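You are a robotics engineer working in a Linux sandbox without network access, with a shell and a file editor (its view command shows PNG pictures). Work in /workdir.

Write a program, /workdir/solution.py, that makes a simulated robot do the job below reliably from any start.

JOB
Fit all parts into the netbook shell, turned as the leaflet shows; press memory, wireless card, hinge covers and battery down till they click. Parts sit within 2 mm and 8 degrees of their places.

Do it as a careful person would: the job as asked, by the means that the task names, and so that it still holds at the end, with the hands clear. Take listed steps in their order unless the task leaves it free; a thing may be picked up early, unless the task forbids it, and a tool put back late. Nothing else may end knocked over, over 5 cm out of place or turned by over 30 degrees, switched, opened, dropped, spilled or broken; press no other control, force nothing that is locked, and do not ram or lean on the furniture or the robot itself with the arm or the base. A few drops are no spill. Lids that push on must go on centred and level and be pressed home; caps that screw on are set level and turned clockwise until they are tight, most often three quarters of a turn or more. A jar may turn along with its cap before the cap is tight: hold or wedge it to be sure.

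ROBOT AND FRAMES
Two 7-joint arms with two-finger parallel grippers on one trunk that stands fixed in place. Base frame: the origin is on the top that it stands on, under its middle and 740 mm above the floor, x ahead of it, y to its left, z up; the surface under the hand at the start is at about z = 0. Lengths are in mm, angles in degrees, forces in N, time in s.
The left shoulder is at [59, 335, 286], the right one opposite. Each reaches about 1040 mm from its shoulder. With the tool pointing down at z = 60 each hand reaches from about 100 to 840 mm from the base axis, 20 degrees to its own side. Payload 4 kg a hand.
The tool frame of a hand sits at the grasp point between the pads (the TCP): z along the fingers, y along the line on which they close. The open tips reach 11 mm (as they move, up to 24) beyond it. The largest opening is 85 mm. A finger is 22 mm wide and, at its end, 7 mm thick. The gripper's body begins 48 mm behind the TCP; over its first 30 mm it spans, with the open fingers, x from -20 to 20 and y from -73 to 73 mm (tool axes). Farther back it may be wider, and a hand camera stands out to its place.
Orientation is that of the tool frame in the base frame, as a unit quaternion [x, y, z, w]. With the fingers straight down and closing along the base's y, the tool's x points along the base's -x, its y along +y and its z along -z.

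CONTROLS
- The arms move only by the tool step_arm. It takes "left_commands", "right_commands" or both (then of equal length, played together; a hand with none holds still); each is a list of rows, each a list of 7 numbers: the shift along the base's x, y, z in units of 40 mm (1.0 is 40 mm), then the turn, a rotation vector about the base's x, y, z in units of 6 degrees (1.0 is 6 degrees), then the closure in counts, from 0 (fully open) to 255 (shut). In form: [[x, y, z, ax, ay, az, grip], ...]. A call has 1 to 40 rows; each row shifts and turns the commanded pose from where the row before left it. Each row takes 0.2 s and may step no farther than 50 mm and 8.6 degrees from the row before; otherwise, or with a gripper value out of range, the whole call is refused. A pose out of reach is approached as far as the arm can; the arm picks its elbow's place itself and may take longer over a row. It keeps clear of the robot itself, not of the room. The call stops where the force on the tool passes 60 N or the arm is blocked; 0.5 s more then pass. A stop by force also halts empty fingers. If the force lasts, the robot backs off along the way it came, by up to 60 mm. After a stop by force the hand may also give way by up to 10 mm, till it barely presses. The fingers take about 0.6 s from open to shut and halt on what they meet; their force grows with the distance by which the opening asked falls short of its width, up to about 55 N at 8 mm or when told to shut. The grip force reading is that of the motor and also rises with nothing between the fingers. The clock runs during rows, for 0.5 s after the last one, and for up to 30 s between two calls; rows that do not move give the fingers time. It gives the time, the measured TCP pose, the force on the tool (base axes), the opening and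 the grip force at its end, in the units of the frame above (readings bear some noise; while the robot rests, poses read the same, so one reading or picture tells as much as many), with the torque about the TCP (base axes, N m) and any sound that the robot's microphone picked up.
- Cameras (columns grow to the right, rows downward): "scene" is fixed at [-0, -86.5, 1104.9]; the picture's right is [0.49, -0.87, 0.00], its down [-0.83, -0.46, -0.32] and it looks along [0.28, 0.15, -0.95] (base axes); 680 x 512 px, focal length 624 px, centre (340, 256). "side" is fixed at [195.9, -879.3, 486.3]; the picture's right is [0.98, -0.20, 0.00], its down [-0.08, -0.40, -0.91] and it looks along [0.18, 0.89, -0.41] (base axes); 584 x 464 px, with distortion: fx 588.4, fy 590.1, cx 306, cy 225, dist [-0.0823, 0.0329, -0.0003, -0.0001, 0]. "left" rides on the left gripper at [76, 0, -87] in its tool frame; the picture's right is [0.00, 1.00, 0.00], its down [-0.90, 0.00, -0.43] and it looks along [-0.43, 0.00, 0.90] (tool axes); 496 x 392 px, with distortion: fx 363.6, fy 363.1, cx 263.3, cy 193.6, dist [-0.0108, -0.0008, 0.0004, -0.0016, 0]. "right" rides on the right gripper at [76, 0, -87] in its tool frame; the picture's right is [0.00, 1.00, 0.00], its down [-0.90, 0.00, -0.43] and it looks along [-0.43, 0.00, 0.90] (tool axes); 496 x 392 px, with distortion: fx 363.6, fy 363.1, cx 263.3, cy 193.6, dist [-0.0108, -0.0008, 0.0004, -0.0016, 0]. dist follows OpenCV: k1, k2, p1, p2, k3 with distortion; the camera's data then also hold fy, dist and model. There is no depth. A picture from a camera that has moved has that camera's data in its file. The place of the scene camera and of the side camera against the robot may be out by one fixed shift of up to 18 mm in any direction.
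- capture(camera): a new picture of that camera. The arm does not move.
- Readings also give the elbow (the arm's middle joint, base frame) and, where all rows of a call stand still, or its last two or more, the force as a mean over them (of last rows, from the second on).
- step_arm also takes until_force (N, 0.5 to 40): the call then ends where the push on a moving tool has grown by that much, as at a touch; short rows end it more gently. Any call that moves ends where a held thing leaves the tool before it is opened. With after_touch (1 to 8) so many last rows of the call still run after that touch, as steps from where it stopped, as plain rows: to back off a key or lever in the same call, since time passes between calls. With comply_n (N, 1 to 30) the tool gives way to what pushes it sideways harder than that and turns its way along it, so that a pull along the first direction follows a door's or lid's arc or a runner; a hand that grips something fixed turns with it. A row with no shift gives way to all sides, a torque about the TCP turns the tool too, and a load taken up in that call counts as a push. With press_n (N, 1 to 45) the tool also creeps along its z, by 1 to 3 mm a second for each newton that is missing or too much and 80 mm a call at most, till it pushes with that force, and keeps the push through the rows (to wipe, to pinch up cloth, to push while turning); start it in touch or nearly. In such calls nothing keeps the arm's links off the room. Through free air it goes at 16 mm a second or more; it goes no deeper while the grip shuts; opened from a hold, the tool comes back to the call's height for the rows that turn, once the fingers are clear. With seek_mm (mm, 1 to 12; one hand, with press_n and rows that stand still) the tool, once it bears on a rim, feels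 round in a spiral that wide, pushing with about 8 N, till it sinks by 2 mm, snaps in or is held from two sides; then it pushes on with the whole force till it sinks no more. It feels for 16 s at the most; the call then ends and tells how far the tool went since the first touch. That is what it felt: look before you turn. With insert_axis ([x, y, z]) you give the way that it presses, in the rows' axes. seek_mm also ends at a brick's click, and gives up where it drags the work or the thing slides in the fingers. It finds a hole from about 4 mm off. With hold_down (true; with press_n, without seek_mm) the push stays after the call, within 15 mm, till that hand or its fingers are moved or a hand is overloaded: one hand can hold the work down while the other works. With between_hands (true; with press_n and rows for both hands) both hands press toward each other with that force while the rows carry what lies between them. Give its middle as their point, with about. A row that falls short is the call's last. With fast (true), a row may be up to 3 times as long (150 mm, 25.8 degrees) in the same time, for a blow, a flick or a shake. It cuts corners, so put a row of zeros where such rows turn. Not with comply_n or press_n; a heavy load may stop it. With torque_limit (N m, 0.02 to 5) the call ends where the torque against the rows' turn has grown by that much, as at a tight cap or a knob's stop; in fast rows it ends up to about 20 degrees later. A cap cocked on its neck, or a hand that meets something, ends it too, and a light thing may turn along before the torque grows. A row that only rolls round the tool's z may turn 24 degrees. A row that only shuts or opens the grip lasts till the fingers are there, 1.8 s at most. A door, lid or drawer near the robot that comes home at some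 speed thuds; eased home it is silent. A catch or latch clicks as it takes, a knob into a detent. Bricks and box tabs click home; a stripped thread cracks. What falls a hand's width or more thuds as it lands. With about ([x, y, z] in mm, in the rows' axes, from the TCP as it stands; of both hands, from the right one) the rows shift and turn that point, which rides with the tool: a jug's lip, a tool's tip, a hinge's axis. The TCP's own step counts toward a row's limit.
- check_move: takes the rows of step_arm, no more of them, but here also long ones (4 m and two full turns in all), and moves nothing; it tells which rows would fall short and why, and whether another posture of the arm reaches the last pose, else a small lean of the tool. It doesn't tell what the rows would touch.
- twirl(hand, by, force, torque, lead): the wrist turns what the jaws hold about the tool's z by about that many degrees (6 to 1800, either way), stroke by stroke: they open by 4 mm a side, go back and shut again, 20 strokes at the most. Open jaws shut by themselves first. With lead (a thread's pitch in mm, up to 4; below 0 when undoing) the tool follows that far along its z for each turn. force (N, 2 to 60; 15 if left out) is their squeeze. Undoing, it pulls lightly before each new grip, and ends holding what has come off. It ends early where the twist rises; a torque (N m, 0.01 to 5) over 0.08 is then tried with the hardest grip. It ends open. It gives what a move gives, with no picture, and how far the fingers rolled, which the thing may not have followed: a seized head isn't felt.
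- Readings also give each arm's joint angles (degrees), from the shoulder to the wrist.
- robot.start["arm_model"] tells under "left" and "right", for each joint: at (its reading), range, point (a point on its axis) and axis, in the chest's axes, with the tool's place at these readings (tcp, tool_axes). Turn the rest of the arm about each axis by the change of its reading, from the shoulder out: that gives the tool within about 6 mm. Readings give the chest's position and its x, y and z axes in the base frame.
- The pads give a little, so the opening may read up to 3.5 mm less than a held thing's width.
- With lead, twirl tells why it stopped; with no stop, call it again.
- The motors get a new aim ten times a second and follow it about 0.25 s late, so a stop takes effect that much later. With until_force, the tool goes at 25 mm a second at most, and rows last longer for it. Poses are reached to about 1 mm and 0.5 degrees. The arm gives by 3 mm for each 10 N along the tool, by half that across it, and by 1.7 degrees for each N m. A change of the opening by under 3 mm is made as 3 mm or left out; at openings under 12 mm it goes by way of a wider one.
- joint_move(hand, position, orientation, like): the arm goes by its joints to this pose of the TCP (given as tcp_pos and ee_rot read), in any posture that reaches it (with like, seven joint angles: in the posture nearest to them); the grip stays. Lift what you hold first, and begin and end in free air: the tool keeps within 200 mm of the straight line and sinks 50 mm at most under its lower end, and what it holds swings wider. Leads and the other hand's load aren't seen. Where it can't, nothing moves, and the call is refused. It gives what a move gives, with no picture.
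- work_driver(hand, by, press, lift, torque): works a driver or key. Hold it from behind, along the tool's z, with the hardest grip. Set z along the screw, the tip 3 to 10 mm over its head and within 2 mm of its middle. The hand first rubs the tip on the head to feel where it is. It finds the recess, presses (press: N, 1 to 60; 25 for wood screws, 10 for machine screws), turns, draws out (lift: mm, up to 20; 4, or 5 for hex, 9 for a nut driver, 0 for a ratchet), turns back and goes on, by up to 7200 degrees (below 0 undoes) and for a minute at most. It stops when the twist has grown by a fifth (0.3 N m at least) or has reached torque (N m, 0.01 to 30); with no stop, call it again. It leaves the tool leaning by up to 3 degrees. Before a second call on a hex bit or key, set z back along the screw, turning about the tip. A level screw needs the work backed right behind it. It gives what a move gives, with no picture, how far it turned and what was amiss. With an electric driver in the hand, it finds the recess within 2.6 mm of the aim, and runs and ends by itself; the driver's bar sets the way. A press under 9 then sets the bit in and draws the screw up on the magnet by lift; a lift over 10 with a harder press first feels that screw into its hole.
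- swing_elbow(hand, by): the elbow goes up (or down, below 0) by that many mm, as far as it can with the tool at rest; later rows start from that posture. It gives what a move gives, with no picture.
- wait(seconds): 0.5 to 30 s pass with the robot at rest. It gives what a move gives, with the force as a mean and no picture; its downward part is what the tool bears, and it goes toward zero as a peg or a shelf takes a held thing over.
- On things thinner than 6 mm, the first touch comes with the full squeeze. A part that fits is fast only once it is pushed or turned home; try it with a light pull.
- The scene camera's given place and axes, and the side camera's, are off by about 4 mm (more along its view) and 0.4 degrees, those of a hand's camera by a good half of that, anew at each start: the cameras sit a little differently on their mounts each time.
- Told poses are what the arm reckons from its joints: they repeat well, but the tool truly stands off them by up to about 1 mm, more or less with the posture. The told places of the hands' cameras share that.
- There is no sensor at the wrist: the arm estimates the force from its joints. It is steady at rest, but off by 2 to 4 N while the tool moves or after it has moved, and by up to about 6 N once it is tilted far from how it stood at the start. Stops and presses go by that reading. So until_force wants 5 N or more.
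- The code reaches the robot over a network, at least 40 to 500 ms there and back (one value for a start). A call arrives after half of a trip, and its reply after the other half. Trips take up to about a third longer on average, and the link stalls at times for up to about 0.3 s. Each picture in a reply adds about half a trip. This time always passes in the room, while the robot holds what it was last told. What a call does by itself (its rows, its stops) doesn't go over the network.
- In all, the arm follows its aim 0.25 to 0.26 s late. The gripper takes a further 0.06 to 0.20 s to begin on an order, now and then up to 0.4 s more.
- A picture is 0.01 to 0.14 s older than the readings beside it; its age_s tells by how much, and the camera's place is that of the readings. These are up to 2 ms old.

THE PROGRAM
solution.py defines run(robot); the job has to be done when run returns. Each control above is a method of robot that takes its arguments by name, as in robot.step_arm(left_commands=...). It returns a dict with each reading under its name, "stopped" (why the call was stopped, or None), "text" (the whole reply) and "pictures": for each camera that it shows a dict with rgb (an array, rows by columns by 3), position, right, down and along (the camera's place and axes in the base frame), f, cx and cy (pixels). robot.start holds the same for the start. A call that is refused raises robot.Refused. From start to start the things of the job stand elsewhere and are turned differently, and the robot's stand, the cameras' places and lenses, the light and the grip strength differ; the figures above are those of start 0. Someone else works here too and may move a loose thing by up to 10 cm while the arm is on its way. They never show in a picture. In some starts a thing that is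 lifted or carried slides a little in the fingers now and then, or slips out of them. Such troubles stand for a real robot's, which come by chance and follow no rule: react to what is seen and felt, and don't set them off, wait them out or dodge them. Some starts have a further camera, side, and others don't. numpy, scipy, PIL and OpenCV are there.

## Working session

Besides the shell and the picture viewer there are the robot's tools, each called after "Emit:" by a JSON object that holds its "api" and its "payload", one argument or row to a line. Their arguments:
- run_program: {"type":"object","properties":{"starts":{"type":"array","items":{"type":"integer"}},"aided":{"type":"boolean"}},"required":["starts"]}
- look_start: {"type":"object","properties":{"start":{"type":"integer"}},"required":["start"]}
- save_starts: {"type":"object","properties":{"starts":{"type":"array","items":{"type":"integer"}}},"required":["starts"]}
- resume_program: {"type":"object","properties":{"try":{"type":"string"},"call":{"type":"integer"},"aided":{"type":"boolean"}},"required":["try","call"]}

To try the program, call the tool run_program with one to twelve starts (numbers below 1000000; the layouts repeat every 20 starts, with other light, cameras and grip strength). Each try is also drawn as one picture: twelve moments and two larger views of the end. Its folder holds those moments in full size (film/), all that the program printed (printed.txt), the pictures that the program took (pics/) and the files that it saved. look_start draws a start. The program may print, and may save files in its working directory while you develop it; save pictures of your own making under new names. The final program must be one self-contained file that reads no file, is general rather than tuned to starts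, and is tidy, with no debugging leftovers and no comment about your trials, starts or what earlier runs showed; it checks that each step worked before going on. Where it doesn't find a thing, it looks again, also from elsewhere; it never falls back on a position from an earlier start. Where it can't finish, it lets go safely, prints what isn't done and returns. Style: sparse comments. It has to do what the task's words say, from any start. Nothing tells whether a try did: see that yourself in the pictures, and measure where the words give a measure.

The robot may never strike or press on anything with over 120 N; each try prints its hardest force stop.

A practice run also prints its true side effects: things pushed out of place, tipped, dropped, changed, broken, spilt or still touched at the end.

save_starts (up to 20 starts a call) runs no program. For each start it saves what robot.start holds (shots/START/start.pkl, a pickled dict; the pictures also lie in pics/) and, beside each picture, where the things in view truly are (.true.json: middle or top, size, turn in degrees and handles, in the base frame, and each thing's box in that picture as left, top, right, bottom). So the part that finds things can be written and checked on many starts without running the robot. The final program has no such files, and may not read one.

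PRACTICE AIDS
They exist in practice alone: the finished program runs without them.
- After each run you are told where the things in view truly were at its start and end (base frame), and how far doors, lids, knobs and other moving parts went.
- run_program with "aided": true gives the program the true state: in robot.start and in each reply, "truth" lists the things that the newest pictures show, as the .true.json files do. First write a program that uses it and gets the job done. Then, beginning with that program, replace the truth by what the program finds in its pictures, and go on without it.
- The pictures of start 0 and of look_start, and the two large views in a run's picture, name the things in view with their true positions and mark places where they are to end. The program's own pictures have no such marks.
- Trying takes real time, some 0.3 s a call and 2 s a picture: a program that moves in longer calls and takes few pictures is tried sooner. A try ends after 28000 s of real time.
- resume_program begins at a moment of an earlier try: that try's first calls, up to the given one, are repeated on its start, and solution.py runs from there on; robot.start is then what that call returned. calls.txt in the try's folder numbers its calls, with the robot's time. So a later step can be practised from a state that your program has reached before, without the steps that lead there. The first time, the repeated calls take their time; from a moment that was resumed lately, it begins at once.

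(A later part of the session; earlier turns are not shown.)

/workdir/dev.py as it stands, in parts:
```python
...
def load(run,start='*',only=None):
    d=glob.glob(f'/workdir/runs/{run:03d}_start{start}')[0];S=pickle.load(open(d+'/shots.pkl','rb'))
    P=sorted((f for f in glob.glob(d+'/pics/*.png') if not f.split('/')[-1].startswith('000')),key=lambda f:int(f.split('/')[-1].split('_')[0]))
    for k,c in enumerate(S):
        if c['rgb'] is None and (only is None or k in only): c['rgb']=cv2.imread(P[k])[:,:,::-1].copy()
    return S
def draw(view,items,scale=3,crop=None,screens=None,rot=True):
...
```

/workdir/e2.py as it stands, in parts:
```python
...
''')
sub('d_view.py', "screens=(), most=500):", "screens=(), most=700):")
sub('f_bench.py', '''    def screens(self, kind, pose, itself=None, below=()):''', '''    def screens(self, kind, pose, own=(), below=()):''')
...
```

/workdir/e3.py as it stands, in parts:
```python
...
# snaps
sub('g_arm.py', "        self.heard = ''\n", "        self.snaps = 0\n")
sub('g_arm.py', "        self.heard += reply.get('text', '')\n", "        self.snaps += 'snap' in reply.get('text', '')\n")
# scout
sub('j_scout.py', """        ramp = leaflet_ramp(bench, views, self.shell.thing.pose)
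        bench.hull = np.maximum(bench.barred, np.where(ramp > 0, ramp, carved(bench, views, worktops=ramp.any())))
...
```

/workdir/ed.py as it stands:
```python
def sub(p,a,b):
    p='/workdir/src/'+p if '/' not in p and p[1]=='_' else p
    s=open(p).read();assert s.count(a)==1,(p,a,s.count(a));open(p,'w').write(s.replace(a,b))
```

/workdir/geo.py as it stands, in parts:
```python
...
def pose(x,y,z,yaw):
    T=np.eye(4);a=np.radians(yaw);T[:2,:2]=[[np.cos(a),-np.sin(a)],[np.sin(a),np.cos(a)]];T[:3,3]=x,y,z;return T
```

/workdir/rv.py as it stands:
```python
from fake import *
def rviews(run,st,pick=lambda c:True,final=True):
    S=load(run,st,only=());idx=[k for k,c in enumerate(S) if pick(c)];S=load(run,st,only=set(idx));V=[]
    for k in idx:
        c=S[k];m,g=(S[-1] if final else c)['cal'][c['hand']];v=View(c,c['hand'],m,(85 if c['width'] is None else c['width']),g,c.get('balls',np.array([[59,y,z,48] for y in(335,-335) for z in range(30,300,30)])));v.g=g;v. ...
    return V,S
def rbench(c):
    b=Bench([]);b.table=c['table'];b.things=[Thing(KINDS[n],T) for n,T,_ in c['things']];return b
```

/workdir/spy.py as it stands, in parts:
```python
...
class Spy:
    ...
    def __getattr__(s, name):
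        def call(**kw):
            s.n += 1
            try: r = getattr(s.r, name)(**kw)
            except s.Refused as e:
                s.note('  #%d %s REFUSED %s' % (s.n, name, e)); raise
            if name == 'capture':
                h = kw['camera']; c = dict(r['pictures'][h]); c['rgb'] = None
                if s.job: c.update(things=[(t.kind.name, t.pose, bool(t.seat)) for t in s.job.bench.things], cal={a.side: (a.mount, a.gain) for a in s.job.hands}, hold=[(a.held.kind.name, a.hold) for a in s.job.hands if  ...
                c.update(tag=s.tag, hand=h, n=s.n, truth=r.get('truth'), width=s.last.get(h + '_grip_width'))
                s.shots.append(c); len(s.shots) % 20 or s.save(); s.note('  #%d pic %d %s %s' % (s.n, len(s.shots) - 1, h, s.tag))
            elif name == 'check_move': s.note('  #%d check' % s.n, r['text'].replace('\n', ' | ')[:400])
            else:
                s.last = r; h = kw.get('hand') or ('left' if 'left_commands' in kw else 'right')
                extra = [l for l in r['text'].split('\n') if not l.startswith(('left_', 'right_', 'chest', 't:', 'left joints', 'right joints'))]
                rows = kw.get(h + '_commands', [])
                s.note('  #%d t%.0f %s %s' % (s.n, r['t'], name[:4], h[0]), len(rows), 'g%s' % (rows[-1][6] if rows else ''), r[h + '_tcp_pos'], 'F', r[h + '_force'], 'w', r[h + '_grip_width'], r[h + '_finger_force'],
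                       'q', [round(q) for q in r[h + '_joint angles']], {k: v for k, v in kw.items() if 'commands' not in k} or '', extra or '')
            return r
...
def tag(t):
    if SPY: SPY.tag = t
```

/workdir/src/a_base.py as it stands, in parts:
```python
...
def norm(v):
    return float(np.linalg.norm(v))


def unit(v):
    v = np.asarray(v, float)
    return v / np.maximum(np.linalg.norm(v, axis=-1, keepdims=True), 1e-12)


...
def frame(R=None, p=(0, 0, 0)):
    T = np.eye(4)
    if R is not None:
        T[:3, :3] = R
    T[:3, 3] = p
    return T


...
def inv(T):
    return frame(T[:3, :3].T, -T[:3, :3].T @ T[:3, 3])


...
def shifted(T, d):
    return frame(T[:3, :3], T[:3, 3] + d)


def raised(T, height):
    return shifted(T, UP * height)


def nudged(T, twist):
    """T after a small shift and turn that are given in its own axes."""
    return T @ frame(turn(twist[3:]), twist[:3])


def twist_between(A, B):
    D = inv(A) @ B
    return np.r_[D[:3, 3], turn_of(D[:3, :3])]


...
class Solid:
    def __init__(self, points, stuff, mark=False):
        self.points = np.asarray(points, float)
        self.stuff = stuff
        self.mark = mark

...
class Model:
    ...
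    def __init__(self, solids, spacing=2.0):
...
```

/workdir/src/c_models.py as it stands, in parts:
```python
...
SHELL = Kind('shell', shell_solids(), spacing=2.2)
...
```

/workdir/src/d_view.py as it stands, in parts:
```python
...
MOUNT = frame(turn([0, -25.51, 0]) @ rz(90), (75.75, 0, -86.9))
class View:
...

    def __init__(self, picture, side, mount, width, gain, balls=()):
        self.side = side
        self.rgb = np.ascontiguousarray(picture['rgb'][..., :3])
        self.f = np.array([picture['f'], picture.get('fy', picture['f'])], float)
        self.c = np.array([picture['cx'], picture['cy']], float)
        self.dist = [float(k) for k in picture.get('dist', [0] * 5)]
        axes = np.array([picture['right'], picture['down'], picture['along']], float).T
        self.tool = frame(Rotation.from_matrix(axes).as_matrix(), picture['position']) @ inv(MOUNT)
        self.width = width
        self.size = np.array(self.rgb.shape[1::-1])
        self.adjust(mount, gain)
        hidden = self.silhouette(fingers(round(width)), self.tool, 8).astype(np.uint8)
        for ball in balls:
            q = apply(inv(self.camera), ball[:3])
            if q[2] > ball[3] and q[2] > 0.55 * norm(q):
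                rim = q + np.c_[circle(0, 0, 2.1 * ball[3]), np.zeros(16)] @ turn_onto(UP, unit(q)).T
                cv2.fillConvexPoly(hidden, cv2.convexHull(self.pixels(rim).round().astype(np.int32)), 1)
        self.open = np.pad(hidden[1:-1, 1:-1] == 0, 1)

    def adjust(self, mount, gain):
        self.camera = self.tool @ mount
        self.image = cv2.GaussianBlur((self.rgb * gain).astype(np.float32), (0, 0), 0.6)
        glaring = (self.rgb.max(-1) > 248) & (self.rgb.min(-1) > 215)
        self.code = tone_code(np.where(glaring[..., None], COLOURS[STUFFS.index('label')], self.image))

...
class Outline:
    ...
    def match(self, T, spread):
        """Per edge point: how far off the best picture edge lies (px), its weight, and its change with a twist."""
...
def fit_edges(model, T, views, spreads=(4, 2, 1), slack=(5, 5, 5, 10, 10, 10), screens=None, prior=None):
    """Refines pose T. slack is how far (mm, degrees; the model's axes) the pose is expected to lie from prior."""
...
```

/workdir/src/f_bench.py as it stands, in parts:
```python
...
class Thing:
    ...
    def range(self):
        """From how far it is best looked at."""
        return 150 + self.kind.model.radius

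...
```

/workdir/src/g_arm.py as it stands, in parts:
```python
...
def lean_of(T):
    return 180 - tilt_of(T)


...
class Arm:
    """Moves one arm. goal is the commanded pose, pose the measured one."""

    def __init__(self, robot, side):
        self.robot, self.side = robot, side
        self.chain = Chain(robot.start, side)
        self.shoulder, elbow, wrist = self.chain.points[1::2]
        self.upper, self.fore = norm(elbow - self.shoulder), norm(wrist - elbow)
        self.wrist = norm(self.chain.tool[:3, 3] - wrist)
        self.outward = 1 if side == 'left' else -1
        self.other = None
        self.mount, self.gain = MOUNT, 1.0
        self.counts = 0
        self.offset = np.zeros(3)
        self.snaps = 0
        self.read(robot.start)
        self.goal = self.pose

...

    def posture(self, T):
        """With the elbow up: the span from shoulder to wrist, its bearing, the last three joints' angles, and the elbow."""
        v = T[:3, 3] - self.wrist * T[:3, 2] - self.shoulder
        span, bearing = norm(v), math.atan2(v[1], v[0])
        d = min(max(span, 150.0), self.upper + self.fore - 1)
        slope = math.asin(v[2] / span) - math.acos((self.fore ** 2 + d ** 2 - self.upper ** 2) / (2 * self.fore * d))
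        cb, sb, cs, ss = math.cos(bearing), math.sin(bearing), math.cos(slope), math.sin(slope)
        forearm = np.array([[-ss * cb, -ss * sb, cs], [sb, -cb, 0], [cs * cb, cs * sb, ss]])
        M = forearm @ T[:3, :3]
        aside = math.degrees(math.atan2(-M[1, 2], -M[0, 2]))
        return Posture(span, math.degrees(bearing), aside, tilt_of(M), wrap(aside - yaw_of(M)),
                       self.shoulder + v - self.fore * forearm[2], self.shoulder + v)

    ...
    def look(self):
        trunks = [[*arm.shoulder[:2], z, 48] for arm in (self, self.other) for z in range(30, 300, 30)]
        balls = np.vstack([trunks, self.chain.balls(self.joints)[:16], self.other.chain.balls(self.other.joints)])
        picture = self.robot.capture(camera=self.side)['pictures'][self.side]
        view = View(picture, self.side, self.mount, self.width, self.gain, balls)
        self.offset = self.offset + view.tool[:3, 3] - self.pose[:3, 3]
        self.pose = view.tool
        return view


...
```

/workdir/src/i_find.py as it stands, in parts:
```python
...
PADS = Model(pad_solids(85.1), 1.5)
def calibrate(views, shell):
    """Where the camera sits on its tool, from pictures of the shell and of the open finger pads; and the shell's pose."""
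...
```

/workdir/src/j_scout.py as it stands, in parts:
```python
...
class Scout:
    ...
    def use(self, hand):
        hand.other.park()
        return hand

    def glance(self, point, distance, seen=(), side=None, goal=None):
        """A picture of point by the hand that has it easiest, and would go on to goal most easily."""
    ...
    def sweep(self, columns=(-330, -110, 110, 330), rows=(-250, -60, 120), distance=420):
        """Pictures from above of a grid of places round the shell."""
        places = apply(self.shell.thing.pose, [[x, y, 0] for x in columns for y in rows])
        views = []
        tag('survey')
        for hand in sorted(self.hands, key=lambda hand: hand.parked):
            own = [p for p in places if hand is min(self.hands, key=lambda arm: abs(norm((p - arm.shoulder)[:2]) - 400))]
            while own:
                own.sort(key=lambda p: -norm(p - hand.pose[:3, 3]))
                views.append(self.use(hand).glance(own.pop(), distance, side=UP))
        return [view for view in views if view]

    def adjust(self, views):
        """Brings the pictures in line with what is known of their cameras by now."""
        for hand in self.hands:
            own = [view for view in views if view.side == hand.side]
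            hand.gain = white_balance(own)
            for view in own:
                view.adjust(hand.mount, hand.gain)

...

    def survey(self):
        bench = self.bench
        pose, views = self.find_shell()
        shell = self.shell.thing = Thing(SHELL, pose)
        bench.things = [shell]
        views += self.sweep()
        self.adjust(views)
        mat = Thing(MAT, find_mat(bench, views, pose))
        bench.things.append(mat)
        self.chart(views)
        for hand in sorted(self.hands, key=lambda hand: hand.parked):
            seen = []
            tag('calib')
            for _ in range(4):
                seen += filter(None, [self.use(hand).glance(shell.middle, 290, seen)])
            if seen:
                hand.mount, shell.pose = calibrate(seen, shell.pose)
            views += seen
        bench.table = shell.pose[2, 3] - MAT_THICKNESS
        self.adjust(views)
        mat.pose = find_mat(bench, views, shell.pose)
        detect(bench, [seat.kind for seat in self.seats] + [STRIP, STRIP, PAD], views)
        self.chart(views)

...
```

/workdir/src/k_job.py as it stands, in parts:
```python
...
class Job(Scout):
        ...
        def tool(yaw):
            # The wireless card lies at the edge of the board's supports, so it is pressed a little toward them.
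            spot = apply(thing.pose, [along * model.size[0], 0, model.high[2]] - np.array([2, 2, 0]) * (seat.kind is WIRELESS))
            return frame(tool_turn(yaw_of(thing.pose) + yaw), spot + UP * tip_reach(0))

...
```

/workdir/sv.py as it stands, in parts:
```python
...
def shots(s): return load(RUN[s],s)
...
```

```bash
cd /workdir && cat > c6.py <<'E'
from rv import *
import builtins
run,st=int(sys.argv[1]),int(sys.argv[2])
V,S=rviews(run,st,lambda c:c['tag']=='calib')
for v in V: print(v.k,v.side,v.tool[:3,3],round(lean_of(v.tool)))
for k in (V[0].k,V[4].k,V[-1].k+1,V[-1].k+10): print(k,S[k]['tag'],S[k]['table'],S[k]['things'][0][1][:3,3])
for k,c in enumerate(S):
    if c['tag'] in('carry','hover','shell again') and k<260 and k%3==0: print(k,c['tag'],c['hand'],c['things'][0][1][:3,3],[h[0] for h in c['hold']])
shell=S[V[-1].k+1]['things'][0][1]
for v in V:
    out=[]
    for dz in (-3,0,3,6):
        f=fit_edges(SHELL.model, raised(shell,dz), [v], (7, 4, 2, 1), (4, 4, 4, 0.3, 0.3, 0.5), own_fingers)
        out.append('%s %.2f'%(f.pose[:3,3],f.score))
    print(v.side,*out)
ims=[]
for side in('left','right'):
    v=next(v for v in V if v.side==side)
    for dz in (-7,-3.5,0,3.5,7):
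        f=fit_edges(PADS,nudged(v.tool,[0,0,dz,0,0,0]),[v],(8,5,3,1.5,1),(3,3,3,.3,.3,.3));print(side,dz,twist_between(v.tool,f.pose),'%.2f'%f.score)
    ims.append(draw(v,[(PADS,v.tool),(SHELL.model,shell)],2))
cv2.imwrite('v/a.png',np.hstack(ims))
E
export OMP_NUM_THREADS=1 OPENBLAS_NUM_THREADS=1; python3 c6.py 17 50
```

```text
15 left [ 413.44 -101.72  187.07] 0
16 left [319.25 -84.03 170.13] 14
17 left [392.55  14.85 180.28] 38
18 left [489.32 -23.36 169.99] 14
19 right [427.01  -7.7  190.41] 0
20 right [332.97   8.03 173.47] 14
21 right [486.22 -80.12 173.06] 14
22 right [ 417.44 -137.83  173.65] 14
15 calib 0.0 [404.87 -52.93   5.29]
19 calib 0.0 [402.55 -50.11   7.94]
23 inspect speaker -4.225550042137206 [402.24 -51.67   3.77]
32 inspect speaker -4.225550042137206 [403.23 -53.24   3.83]
27 carry right [402.24 -51.67   3.77] ['speaker']
36 carry right [403.23 -53.24   3.83] ['speaker']
39 hover right [400.99 -52.14   4.94] ['speaker']
48 hover right [402.55 -53.15   4.32] ['card reader']
60 hover right [401.28 -52.3    4.74] ['flash drive']
69 carry right [401.6  -52.71   4.5 ] ['port board']
72 hover right [400.48 -52.53   4.49] ['port board']
81 carry right [401.34 -52.78   4.45] ['charging inlet']
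90 carry right [400.55 -52.06   4.14] ['drive buffer']
99 hover right [402.2  -52.59   4.36] ['drive buffer']
102 hover right [401.63 -52.47   4.34] ['drive buffer']
105 carry right [401.48 -52.63   4.41] ['drive buffer']
114 carry left [401.85 -52.68   4.4 ] ['main board']
117 shell again left [401.89 -50.86   3.89] ['main board']
120 carry left [402.   -51.     3.89] ['main board']
123 hover left [402.   -51.     3.89] ['main board']
126 hover left [402.   -51.     3.89] ['main board']
135 carry left [402.98 -52.04   3.83] ['main board']
138 hover left [405.16 -48.57   3.72] ['main board']
141 hover left [405.16 -48.57   3.72] ['main board']
144 carry left [405.16 -48.57   3.72] ['main board']
147 hover left [405.16 -48.57   3.72] ['main board']
153 carry left [405.16 -48.57   3.72] ['main board']
156 shell again left [406.18 -48.19   3.89] ['main board']
159 hover left [404.78 -48.04   4.19] ['main board']
162 carry left [403.46 -45.8    4.  ] ['main board']
165 hover left [402.55 -45.08   3.8 ] ['main board']
168 hover left [402.16 -44.77   3.79] ['main board']
171 hover left [402.16 -44.77   3.79] ['main board']
180 carry left [403.98 -43.27   3.9 ] ['main board']
183 hover left [403.9  -43.29   3.9 ] ['main board']
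186 hover left [403.9  -43.29   3.9 ] ['main board']
189 carry left [403.9  -43.29   3.9 ] ['main board']
192 hover left [403.9  -43.29   3.9 ] ['main board']
201 hover left [402.88 -40.48   3.83] ['main board']
204 hover left [402.76 -42.43   3.73] ['main board']
207 hover left [403.02 -42.61   3.69] ['main board']
210 hover left [403.02 -42.61   3.69] ['main board']
213 carry left [403.02 -42.61   3.69] ['main board']
216 hover left [403.02 -42.61   3.69] ['main board']
219 hover left [403.02 -42.61   3.69] ['main board']
225 carry left [403.02 -42.61   3.69] ['main board']
228 hover left [400.58 -42.48   3.91] ['main board']
231 hover left [401.71 -42.67   4.53] ['main board']
234 carry left [406.   -41.79   3.82] ['main board']
237 carry left [406.02 -41.52   3.78] ['main board']
240 hover left [398.91 -42.67   3.66] ['main board']
243 hover left [393.3  -44.01   3.62] ['main board']
252 hover left [394.53 -45.4    4.58] ['main board']
255 hover left [394.81 -45.22   4.48] ['main board']
258 carry left [394.77 -44.95   4.39] ['main board']
left [402.91 -50.15   7.86] 0.60 [402.91 -50.17   7.93] 0.60 [402.89 -50.23   7.96] 0.59 [402.9  -50.24   8.02] 0.59
left [402.36 -49.84   7.97] 0.69 [402.33 -49.83   8.01] 0.69 [402.31 -49.84   8.05] 0.69 [402.29 -49.84   8.09] 0.69
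left [402.64 -50.08   7.78] 0.60 [402.63 -50.08   7.85] 0.60 [402.63 -50.07   7.9 ] 0.60 [402.63 -50.08   7.95] 0.60
left [402.32 -50.27   7.87] 0.71 [402.35 -50.27   7.92] 0.71 [402.36 -50.26   7.93] 0.71 [402.4  -50.25   8.01] 0.71
right [402.46 -51.79   3.63] 0.65 [402.46 -51.8    3.69] 0.64 [402.46 -51.78   3.74] 0.64 [402.47 -51.76   3.81] 0.64
right [402.19 -51.56   3.73] 0.66 [402.16 -51.55   3.78] 0.66 [402.15 -51.54   3.83] 0.66 [402.13 -51.51   3.86] 0.66
right [402.22 -51.14   3.79] 0.73 [402.25 -51.14   3.82] 0.73 [402.27 -51.15   3.87] 0.73 [402.29 -51.15   3.9 ] 0.72
right [402.4  -51.86   3.73] 0.64 [402.4  -51.89   3.79] 0.65 [402.4  -51.91   3.83] 0.65 [402.4  -51.93   3.87] 0.65
left -7 [ 0.17 -0.09 -5.18 -0.    0.03  0.03] 0.48
left -3.5 [ 0.15 -0.07  0.03 -0.03 -0.02  0.06] 0.66
left 0 [ 0.15 -0.07  0.03 -0.02 -0.02  0.06] 0.66
left 3.5 [ 0.15 -0.07  0.04 -0.03 -0.02  0.05] 0.66
left 7 [ 0.16 -0.1   7.18  0.01 -0.01  0.01] 0.40
right -7 [-0.64  0.13 -5.31  0.05  0.04 -0.02] 0.48
right -3.5 [-0.65  0.14 -0.    0.02  0.01 -0.03] 0.65
right 0 [-0.65  0.14 -0.    0.02  0.01 -0.03] 0.65
right 3.5 [-0.65  0.14  0.    0.02  0.01 -0.02] 0.65
right 7 [-0.65  0.16  6.89 -0.02 -0.01 -0.01] 0.40
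```

View /workdir/v/a.png

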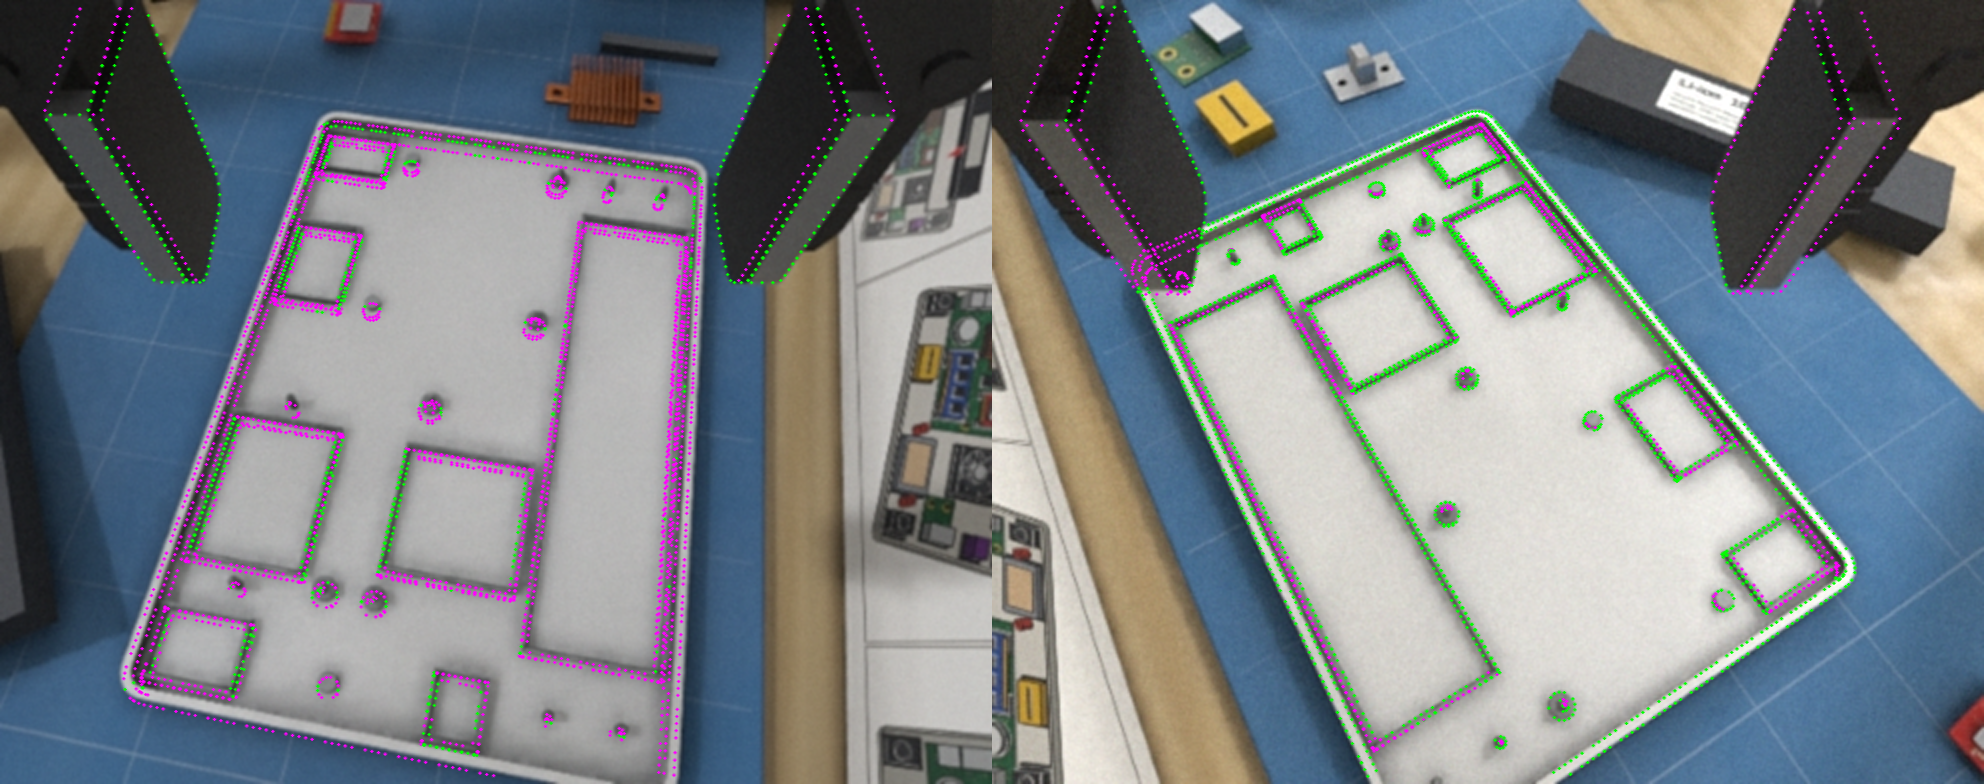

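```bash
cd /workdir && cat > c7.py <<'E'
from dev import *
import re,os
for d in sorted(glob.glob('runs/01[4567]_start*')):
    S=pickle.load(open(d+'/shots.pkl','rb'));last={};told={}
    for l in open(d+'/log.txt'):
        m=re.match(r'  #(\d+) t\d+ \w+ (\w) \d+ g\S* \[(.*?)\]',l)
        if m: last[m.group(2)]=np.array(eval(m.group(3)))
        m=re.match(r'  #(\d+) pic (\d+) (\w)',l)
        if m and m.group(3) in last: told[int(m.group(2))]=last[m.group(3)]
    out=[]
    for h in('left','right'):
        D=[]
        for k,c in enumerate(S):
            if c['hand']==h and c['tag']=='calib':
                T=frame(Rotation.from_matrix(np.array([c['right'],c['down'],c['along']]).T).as_matrix(),c['position'])@inv(MOUNT);D.append(T[:3,3]-told[k])
        out.append(np.mean(D,0))
    ks=[k for k,c in enumerate(S) if c['tag']=='calib']
    print(d[5:],*out,S[ks[0]]['hand'],'z1 %.1f z2 %.1f'%(S[ks[4]]['things'][0][1][2,3],S[ks[-1]+1]['things'][0][1][2,3]))
E
python3 c7.py; grep -B3 -A1 -E 'pic (15|19|20) ' runs/017_start50/log.txt | cut -c1-170
```

```text
014_start0 [0.15 0.47 0.51] [-0.05 -0.55 -0.19] left z1 7.8 z2 7.7
014_start2 [-0.3  -0.29  0.18] [ 0.4   0.44 -0.17] right z1 7.5 z2 8.0
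014_start4 [-0.39 -0.18  0.34] [ 0.68  0.18 -0.13] left z1 7.9 z2 7.9
014_start6 [ 0.06 -0.61  0.2 ] [ 0.15  0.71 -0.19] left z1 8.0 z2 7.7
015_start1 [-0.78 -0.27  0.18] [ 0.7   0.15 -0.35] left z1 7.8 z2 7.9
015_start10 [-0.28  0.22  0.29] [ 0.51 -0.17 -0.14] left z1 8.0 z2 8.0
015_start11 [-0.11  0.52  0.22] [-0.13 -0.76 -0.13] left z1 7.7 z2 7.5
015_start12 [0.37 0.33 0.25] [-0.38  0.2  -0.06] left z1 7.4 z2 7.7
015_start13 [-0.14  0.48  0.29] [-0.09 -0.54 -0.19] right z1 7.7 z2 7.4
015_start14 [-0.72  0.24  0.32] [ 0.82 -0.13 -0.36] left z1 8.0 z2 7.3
015_start15 [ 0.41  0.1  -0.16] [-0.66  0.09 -0.24] left z1 7.9 z2 8.1
015_start3 [-0.1  -0.36  0.23] [ 0.07  0.44 -0.05] left z1 7.3 z2 7.7
015_start5 [-0.12 -0.34  0.21] [ 0.4   0.69 -0.25] right z1 7.6 z2 7.7
015_start7 [-0.34 -0.39  0.09] [ 0.29  0.47 -0.15] left z1 7.9 z2 8.1
015_start8 [-0.37  0.5   0.27] [ 0.47 -0.62 -0.1 ] left z1 8.1 z2 7.9
015_start9 [-0.41  0.5   0.26] [ 0.73 -0.64 -0.52] left z1 7.9 z2 7.6
016_start11 [-0.25  0.73  0.21] [-0.14 -0.68 -0.17] left z1 7.6 z2 7.6
016_start13 [-0.02  0.63  0.11] [-0.13 -0.63 -0.21] right z1 7.7 z2 7.4
016_start21 [ 0.4  -0.16  0.03] [-0.27  0.47 -0.1 ] left z1 8.0 z2 8.3
016_start23 [0.05 0.51 0.15] [-0.41 -0.59 -0.22] left z1 8.2 z2 7.6
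016_start29 [ 0.62 -0.14  0.19] [-0.77  0.47 -0.3 ] left z1 8.3 z2 7.6
016_start32 [-0.43 -0.33  0.28] [ 0.52  0.37 -0.27] left z1 7.8 z2 7.8
016_start34 [-0.45  0.33  0.25] [ 0.28 -0.54 -0.15] left z1 7.7 z2 8.3
016_start36 [0.54 0.3  0.1 ] [-0.74 -0.27 -0.13] left z1 7.6 z2 7.1
016_start37 [-0.43 -0.23  0.15] [ 0.6   0.1  -0.09] left z1 7.8 z2 7.8
016_start38 [-0.03 -0.43  0.22] [-0.28  0.53 -0.18] left z1 8.5 z2 7.7
016_start39 [-0.05  0.46  0.25] [-0.04 -0.6  -0.18] left z1 8.1 z2 7.6
016_start7 [-0.37 -0.57  0.28] [ 0.36  0.46 -0.28] left z1 8.2 z2 8.2
017_start40 [-0.49  0.31  0.24] [ 0.56 -0.39 -0.19] left z1 8.0 z2 7.4
017_start41 [0.71 0.2  0.19] [-0.62 -0.07 -0.13] left z1 8.6 z2 7.5
017_start42 [-0.34 -0.46  0.27] [ 0.43  0.77 -0.21] right z1 7.6 z2 8.3
017_start43 [-0.24  0.5   0.15] [ 0.29 -0.45 -0.25] left z1 8.5 z2 7.5
017_start44 [ 0.45 -0.41  0.23] [-0.34  0.37 -0.11] left z1 7.9 z2 7.6
017_start45 [ 0.4  -0.17  0.32] [-0.48  0.22 -0.12] left z1 8.0 z2 7.8
017_start46 [-0.69  0.06  0.18] [ 0.75 -0.21 -0.1 ] left z1 7.8 z2 8.0
017_start47 [-0.02  0.38  0.33] [-0.4  -0.53 -0.08] right z1 7.7 z2 7.7
017_start48 [-0.37  0.51  0.36] [ 0.34 -0.65 -0.2 ] right z1 7.5 z2 8.2
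017_start49 [0.45 0.23 0.17] [-0.58  0.22 -0.12] right z1 7.3 z2 7.9
017_start50 [-0.58  0.14  0.24] [ 0.69 -0.26 -0.18] left z1 7.9 z2 3.8
017_start59 [-0.06 -0.63  0.37] [ 0.05  0.73 -0.39] left z1 8.2 z2 7.6
leaflet 1.7444302 0.4961487562920625 [ 15.25 152.57  -2.  ] [ 20.75 152.54  -5.2   -2.1    0.2   -1.66]
  #58 check every row is in reach
  #59 t124 step l 9 g1 [414.0, -101.7, 186.7] F [-0.4, -1.5, 0.2] w 85.3 0.1 q [43, 40, -14, 72, 10, 69, 22]  
  #60 pic 15 left calib
  #61 check every row is in reach
--
  #74 check every row is in reach
  #75 t160 step r 24 g1 [425.9, -6.6, 190.3] F [1.4, -1.0, -0.1] w 85.3 0.0 q [13, 39, -49, 87, 31, 68, -7]  
  #76 t162 swin r 0 g [426.4, -7.4, 190.6] F [1.0, -1.1, 0.4] w 85.3 0.0 q [30, 32, -19, 88, 11, 62, 9] {'hand': 'right', 'by': 34.849963781779024} 
  #77 pic 19 right calib
  #78 check every row is in reach
  #79 t167 step r 15 g1 [332.4, 8.3, 173.5] F [1.2, -2.1, 0.1] w 85.3 0.1 q [38, 31, -33, 99, 34, 64, 54]  
  #80 pic 20 right calib
  #81 check every row is in reach
```

```bash
cd /workdir && sed -n 122,470p runs/017_start50/log.txt | grep -E '^(study|shell|down|in hand|off)' | cut -c1-120 | head -70; python3 - <<'E'
import pickle
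for st in (50,49):
    S=pickle.load(open(f'/workdir/runs/017_start{st}/shots.pkl','rb'))
    for h in('left','right'):
        c=next(c for c in S if c['hand']==h);print(st,h,c['f'],c.get('fy'),c['cx'],c['cy'],c.get('dist'),[k for k in c if k not in('rgb',)][:16])
E
```

```text
study speaker 3 ('speaker', array([180.58, 122.23,   4.23]), 0, 'c0.66 e0.68 q1.34')
in hand s0.88 n116 [ 0.07 -0.61  0.05  0.    0.07  0.1 ]
shell s0.69 n608 [ 1.23  0.4   0.03  0.12  0.04 -0.11]
in hand s0.72 n116 [ 0.09 -0.58  0.08  0.02  0.02 -0.07]
shell s0.63 n476 [ 0.33  0.02  0.26 -0.02  0.01 -0.  ]
off [0.77 0.44 0.07] [0.81 0.48 0.12]
in hand s0.69 n116 [ 0.08 -0.57  0.1  -0.01  0.04 -0.08]
shell s0.64 n487 [-0.02  0.09 -0.03  0.01  0.01  0.01]
off [-0.33 -0.02  0.21] [0.36 0.06 0.22]
down 0.40819923327759255 [0.16 0.26 0.41] [-0.7  0.   3.6]
shell s0.53 n1400 [ 0.04  0.47 -0.21 -0.01 -0.05 -0.15]
study speaker 3 ('speaker', array([194.76, 176.08,   3.54]), 0, 'c0.66 e0.74 q1.38')
in hand s0.85 n118 [ 0.07 -0.39  0.4  -0.49  0.04  0.03]
shell s0.70 n700 [-0.94 -2.61  0.72 -0.05  0.    0.24]
in hand s0.66 n118 [ 0.08 -0.35  0.35 -0.35  0.01 -0.08]
shell s0.69 n700 [ 0.08  0.02  0.3  -0.02 -0.01 -0.06]
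off [ 0.15  0.51 -0.16] [0.25 0.58 0.28]
in hand s0.69 n118 [ 0.07 -0.44  0.24 -0.3   0.02  0.03]
shell s0.65 n700 [-0.23  0.35  0.08  0.   -0.01  0.04]
off [-0.52 -0.61 -0.12] [0.53 0.64 0.13]
in hand s0.68 n118 [ 0.09 -0.41  0.28 -0.29 -0.   -0.13]
shell s0.67 n700 [ 0.1  -0.26 -0.14 -0.    0.01  0.02]
off [ 0.4  0.4 -0.1] [0.43 0.42 0.11]
in hand s0.68 n118 [ 0.08 -0.42  0.26 -0.3   0.02 -0.06]
shell s0.68 n700 [ 0.02  0.05  0.    0.   -0.   -0.03]
off [-0.12  0.16  0.44] [0.15 0.19 0.45]
down 0.4431816777704114 [-0.21 -0.34  0.44] [-0.8 -0.4  6.5]
shell s0.65 n1400 [-0.07  0.08  0.04 -0.01 -0.04  0.11]
study card reader 3 ('card reader', array([ 416.99, -243.53,   10.99]), 0, 'c0.84 e0.72 q1.56')
in hand s0.80 n116 [ 0.09 -0.22 -0.26 -0.18 -0.04 -0.22]
shell s0.67 n700 [ 0.95  1.68 -0.52  0.03  0.07 -0.22]
in hand s0.83 n119 [ 0.09  0.03 -0.25  0.46 -0.03 -0.12]
shell s0.62 n671 [ 0.32 -0.36  0.22 -0.03 -0.02 -0.05]
off [-0.15  0.13 -0.26] [0.3  0.22 0.42]
in hand s0.86 n119 [ 0.07  0.07 -0.11  0.25 -0.03 -0.1 ]
shell s0.63 n673 [ 0.01 -0.14 -0.16  0.01 -0.01  0.06]
off [ 0.32 -0.04 -0.32] [0.39 0.09 0.38]
down 0.6794808600378701 [0.27 0.22 0.68] [ 0.  -1.2  4.5]
shell s0.55 n1400 [-0.37  0.68 -0.26  0.02  0.05 -0.08]
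shell s0.52 n2800 [-0.02  0.08  0.07  0.02 -0.08  0.02]
study flash drive 3 ('flash drive', array([ 484.03, -256.71,    9.76]), 0, 'c0.74 e0.72 q1.46')
in hand s0.69 n222 [ 0.11  0.01 -0.01  0.01  0.19 -0.14]
shell s0.66 n700 [-1.03 -1.31  0.28 -0.01  0.03  0.29]
in hand s0.72 n221 [ 0.16 -0.   -0.06  0.01  0.05 -0.17]
shell s0.59 n700 [ 0.24 -0.23  0.26 -0.02 -0.04  0.07]
off [ 0.59  0.72 -0.19] [0.71 0.81 0.24]
in hand s0.70 n221 [ 0.1  -0.01  0.03  0.02  0.13 -0.08]
shell s0.59 n700 [ 0.02  0.01  0.1  -0.03 -0.01 -0.09]
off [ 0.03 -0.47 -0.18] [0.11 0.52 0.25]
in hand s0.71 n221 [ 0.08 -0.02  0.03  0.01  0.13 -0.05]
shell s0.45 n700 [ 0.34 -1.66 -0.57  0.06  0.03  0.72]
off [1.02 1.55 0.91] [1.29 1.79 1.14]
in hand s0.72 n221 [ 0.04 -0.02  0.06 -0.06  0.01 -0.07]
shell s0.43 n700 [ 0.02 -0.04 -0.01  0.02  0.   -0.03]
off [ 0.07 -0.45  1.07] [0.08 0.46 1.11]
down 1.5658656873535217 [0.85 0.77 1.57] [1.6 2.4 4.5]
shell s0.57 n1400 [ 0.06  2.01  0.24 -0.04 -0.01 -0.68]
study port board 3 ('port board', array([ 412.53, -305.46,   10.57]), 0, 'c0.65 e0.64 q1.29')
in hand s0.73 n161 [ 0.02 -0.48 -0.01 -0.31 -0.16 -0.09]
shell s0.61 n700 [-0.14 -0.63 -0.02  0.03  0.05 -0.03]
in hand s0.66 n162 [ 0.01 -0.33  0.04 -0.24 -0.12 -0.12]
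shell s0.55 n700 [ 0.31 -0.16  0.08 -0.01 -0.02 -0.01]
off [-0.09  0.48  0.31] [0.14 0.57 0.34]
in hand s0.65 n162 [ 0.04 -0.32  0.1  -0.27 -0.1  -0.1 ]
shell s0.56 n700 [-0.36 -0.33 -0.07 -0.    0.   -0.  ]
off [ 0.23 -0.58 -0.1 ] [0.25 0.62 0.16]
in hand s0.66 n162 [ 0.01 -0.3   0.12 -0.35 -0.1  -0.1 ]
shell s0.43 n700 [-0.18 -0.02 -0.01  0.04 -0.01 -0.24]
off [ 0.43 -0.05  0.79] [0.52 0.1  0.85]
in hand s0.65 n162 [ 0.02 -0.32  0.08 -0.21 -0.14 -0.13]
50 left 363.6 363.1 263.3 193.6 [-0.0108 -0.0008  0.0004 -0.0016  0.    ] ['position', 'right', 'down', 'along', 'f', 'cx', 'cy', 'fy', 'dist', 'model', 'age_s', 'things', 'cal', 'hold', 'table', 'joints']
50 right 363.6 363.1 263.3 193.6 [-0.0108 -0.0008  0.0004 -0.0016  0.    ] ['position', 'right', 'down', 'along', 'f', 'cx', 'cy', 'fy', 'dist', 'model', 'age_s', 'things', 'cal', 'hold', 'table', 'joints']
49 left 363.6 363.1 263.3 193.6 [-0.0108 -0.0008  0.0004 -0.0016  0.    ] ['position', 'right', 'down', 'along', 'f', 'cx', 'cy', 'fy', 'dist', 'model', 'age_s', 'things', 'cal', 'hold', 'table', 'joints']
49 right 363.6 363.1 263.3 193.6 [-0.0108 -0.0008  0.0004 -0.0016  0.    ] ['position', 'right', 'down', 'along', 'f', 'cx', 'cy', 'fy', 'dist', 'model', 'age_s', 'things', 'cal', 'hold', 'table', 'joints']
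```

```bash
cd /workdir && python3 - <<'E'
from ed import sub
sub('d_view.py',"def __init__(self, picture, side, mount, width, gain, balls=()):","def __init__(self, picture, side, mount, width, gain, balls=(), shift=0.0):")
sub('d_view.py',"self.tool = frame(Rotation.from_matrix(axes).as_matrix(), picture['position']) @ inv(MOUNT)","self.told = frame(Rotation.from_matrix(axes).as_matrix(), picture['position']) @ inv(MOUNT)")
sub('d_view.py',"self.adjust(mount, gain)","self.adjust(mount, gain, shift)")
sub('d_view.py',"""    def adjust(self, mount, gain):
""","""    def adjust(self, mount, gain, shift):
        self.tool = shifted(self.told, shift)
""")
sub('g_arm.py',"""        self.offset = np.zeros(3)
""","""        self.shift, self.offset = np.zeros(3), np.zeros(3)
""")
sub('g_arm.py','''"""Moves one arm. goal is the commanded pose, pose the measured one."""''','''"""Moves one arm. goal is the commanded pose, pose the measured one.
    shift leads from its camera's told places into the frame that both arms share, offset from its tool's."""''')
sub('g_arm.py',"self.width, self.gain, balls)","self.width, self.gain, balls, self.shift)")
sub('g_arm.py',"""    def posture(self, T):""","""    def shift_frame(self, shift):
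        self.shift, self.offset = self.shift + shift, self.offset + shift
        self.pose, self.goal = shifted(self.pose, shift), shifted(self.goal, shift)

    def posture(self, T):""")
sub('j_scout.py',"view.adjust(hand.mount, hand.gain)","view.adjust(hand.mount, hand.gain, hand.shift)")
sub('j_scout.py',"""        for hand in sorted(self.hands, key=lambda hand: hand.parked):
            seen = []
            tag('calib')
            for _ in range(4):
                seen += filter(None, [self.use(hand).glance(shell.middle, 290, seen)])
            if seen:
                hand.mount, shell.pose = calibrate(seen, shell.pose)
            views += seen
        bench.table""","""        views += self.register()
        bench.table""")
sub('j_scout.py',"""    def survey(self):""","""    def register(self):
        \"\"\"Calibrates both cameras on the shell, and shifts the arms' frames till they agree on its place.\"\"\"
        shell, views, places = self.shell.thing, [], {}
        for hand in sorted(self.hands, key=lambda hand: hand.parked):
            seen = []
            tag('calib')
            for _ in range(4):
                seen += filter(None, [self.use(hand).glance(shell.middle, 290, seen)])
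            if seen:
                hand.mount, shell.pose = calibrate(seen, shell.pose)
                places[hand] = shell.pose[:3, 3]
            views += seen
        for hand, place in places.items():
            shell.pose = frame(shell.pose[:3, :3], np.mean(list(places.values()), 0))
            hand.shift_frame(shell.pose[:3, 3] - place)
            note('shift', hand.side, hand.shift)
        return views

    def survey(self):""")
E
sed -i 's/cal={a.side: (a.mount, a.gain) for a in s.job.hands}/cal={a.side: (a.mount, a.gain) for a in s.job.hands}, shift={a.side: a.shift for a in s.job.hands}/' spy.py
sed -i "s/for z in range(30,300,30)\])));v.g=g/for z in range(30,300,30)])),(S[-1] if final else c).get('shift',{}).get(c['hand'],0.0));v.g=g/" rv.py
grep -n 'adjust(' *.py | grep -v solution | cut -c1-120; grep -n -A6 'def shifted' src/a_base.py; tail -32 runs/017_start50/log.txt | cut -c1-150
cat > c8.py <<'E'
from rv import *
rng=np.random.default_rng(1)
for st in (50,41,59):
  V,S=rviews(17,st,lambda c:c['tag']=='calib');shell=S[V[4].k]['things'][0][1]
  own=V[4:]
  for v in own: v.adjust(MOUNT,v.g,0.)
  note=lambda *a:None
  ref=calibrate(own,shell)[1]
  for size in (4,7,10,14):
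    errs=[]
    for k in range(5):
        m,p=calibrate(own,shifted(ref,size*unit(rng.normal(size=3))));errs.append(norm((p-ref)[:3,3]))
    print(st,size,np.array(errs))
E
export OMP_NUM_THREADS=1 OPENBLAS_NUM_THREADS=1; python3 c8.py
```

```text
63:def shifted(T, d):
64-    return frame(T[:3, :3], T[:3, 3] + d)
65-
66-
67-def raised(T, height):
68-    return shifted(T, UP * height)
69-
    ~~~~~~~~~^^^^^^
  File "solution.py", line 2358, in fill
    elif not self.handle(thing, seat, views, penalties):
             ~~~~~~~~~~~^^^^^^^^^^^^^^^^^^^^^^^^^^^^^^^
  File "solution.py", line 2299, in handle
    self.carry(thing, plan, views, penalties)
    ~~~~~~~~~~^^^^^^^^^^^^^^^^^^^^^^^^^^^^^^^
  File "solution.py", line 2311, in carry
    elif not (self.insert(hand, plan) if seat else self.set_down(hand, plan.target)):
              ~~~~~~~~~~~^^^^^^^^^^^^
  File "solution.py", line 2234, in insert
    self.find_shell_again(hand)
    ~~~~~~~~~~~~~~~~~~~~~^^^^^^
  File "solution.py", line 2103, in find_shell_again
    raise Stuck('the shell is no longer to be seen')
<run_path>.Stuck: the shell is no longer to be seen

  #3104 t5467 step l 2 g175 [273.0, -26.8, 311.8] F [-0.7, -3.3, -0.1] w 34.9 45.4 q [20, 5, -34, 105, -8, 53, 30]  
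  #3105 check every row is in reach
  #3106 t5470 step l 8 g175 [368.2, -69.3, 90.2] F [0.5, -1.6, 0.9] w 34.9 45.8 q [29, 36, -24, 111, 8, 19, 27]  
  #3107 pic 856 left set down
in hand s0.34 n700 [ 0.47  0.21  0.39  0.24 -1.91 -0.17]
   free s0.36 n700 [ 0.57  0.14  0.71  0.05 -2.09 -0.21]
  #3108 t5473 step l 10 g175 [369.0, -70.0, 65.0] F [-0.9, -4.0, 6.0] w 34.9 45.6 q [32, 38, -20, 112, 9, 14, 26] {'until_force': 12} 
  #3109 t5475 step l 7 g175 [369.1, -69.8, 57.2] F [0.1, -2.4, 2.0] w 34.9 45.7 q [33, 39, -19, 112, 9, 13, 25] {'until_force': 7} ["stopped in row 6 
  #3110 t5477 step l 4 g175 [369.6, -70.3, 56.7] F [-1.7, -1.5, 6.8] w 34.9 45.9 q [33, 39, -19, 112, 10, 12, 25] {'until_force': 7} 
  #3111 t5478 step l 1 g175 [369.5, -69.5, 56.9] F [-0.6, -2.0, 3.7] w 34.9 45.8 q [33, 39, -19, 112, 10, 12, 25]  
  #3112 t5480 step l 1 g141 [369.7, -69.4, 55.7] F [0.5, -2.7, 0.8] w 37.6 0.0 q [32, 40, -20, 112, 9, 13, 25]  
  #3113 t5481 step l 1 g141 [369.6, -69.5, 55.8] F [0.5, -2.7, 0.7] w 37.6 0.0 q [32, 40, -20, 112, 9, 13, 25]  
  #3114 t5482 step l 5 g141 [368.1, -65.6, 68.9] F [-0.8, -3.1, 0.7] w 37.6 0.0 q [31, 38, -20, 112, 9, 15, 26]  
  #3115 check every row is in reach
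  #3116 t5491 step l 38 g1 [206.6, 729.8, 344.2] F [1.5, -2.9, -0.2] w 84.8 0.0 q [-53, 16, 24, 82, -7, 84, 6]  
50 4 [0.08 0.09 0.08 0.04 0.15]
50 7 [0.19 0.1  0.08 0.1  0.08]
50 10 [0.81 1.24 1.34 1.87 1.43]
50 14 [2.46 5.77 2.26 2.53 9.99]
41 4 [0.07 0.04 0.07 0.02 0.05]
41 7 [0.13 0.09 0.11 0.07 0.11]
41 10 [0.05 0.18 0.49 0.33 0.33]Traceback (most recent call last):
  File "/workdir/c8.py", line 12, in <module>
    m,p=calibrate(own,shifted(ref,size*unit(rng.normal(size=3))));errs.append(norm((p-ref)[:3,3]))
        ~~~~~~~~~^^^^^^^^^^^^^^^^^^^^^^^^^^^^^^^^^^^^^^^^^^^^^^^^
  File "/workdir/src/i_find.py", line 93, in calibrate
    note('calib', r.x, r.fun[-3:], [round(f.score, 2) for f in fits], np.abs(r.fun[:-15]).max())
                                                                      ~~~~~~~~~~~~~~~~~~~~~~~^^
    return umr_maximum(a, axis, None, out, keepdims, initial, where)
ValueError: zero-size array to reduction operation maximum which has no identity
```

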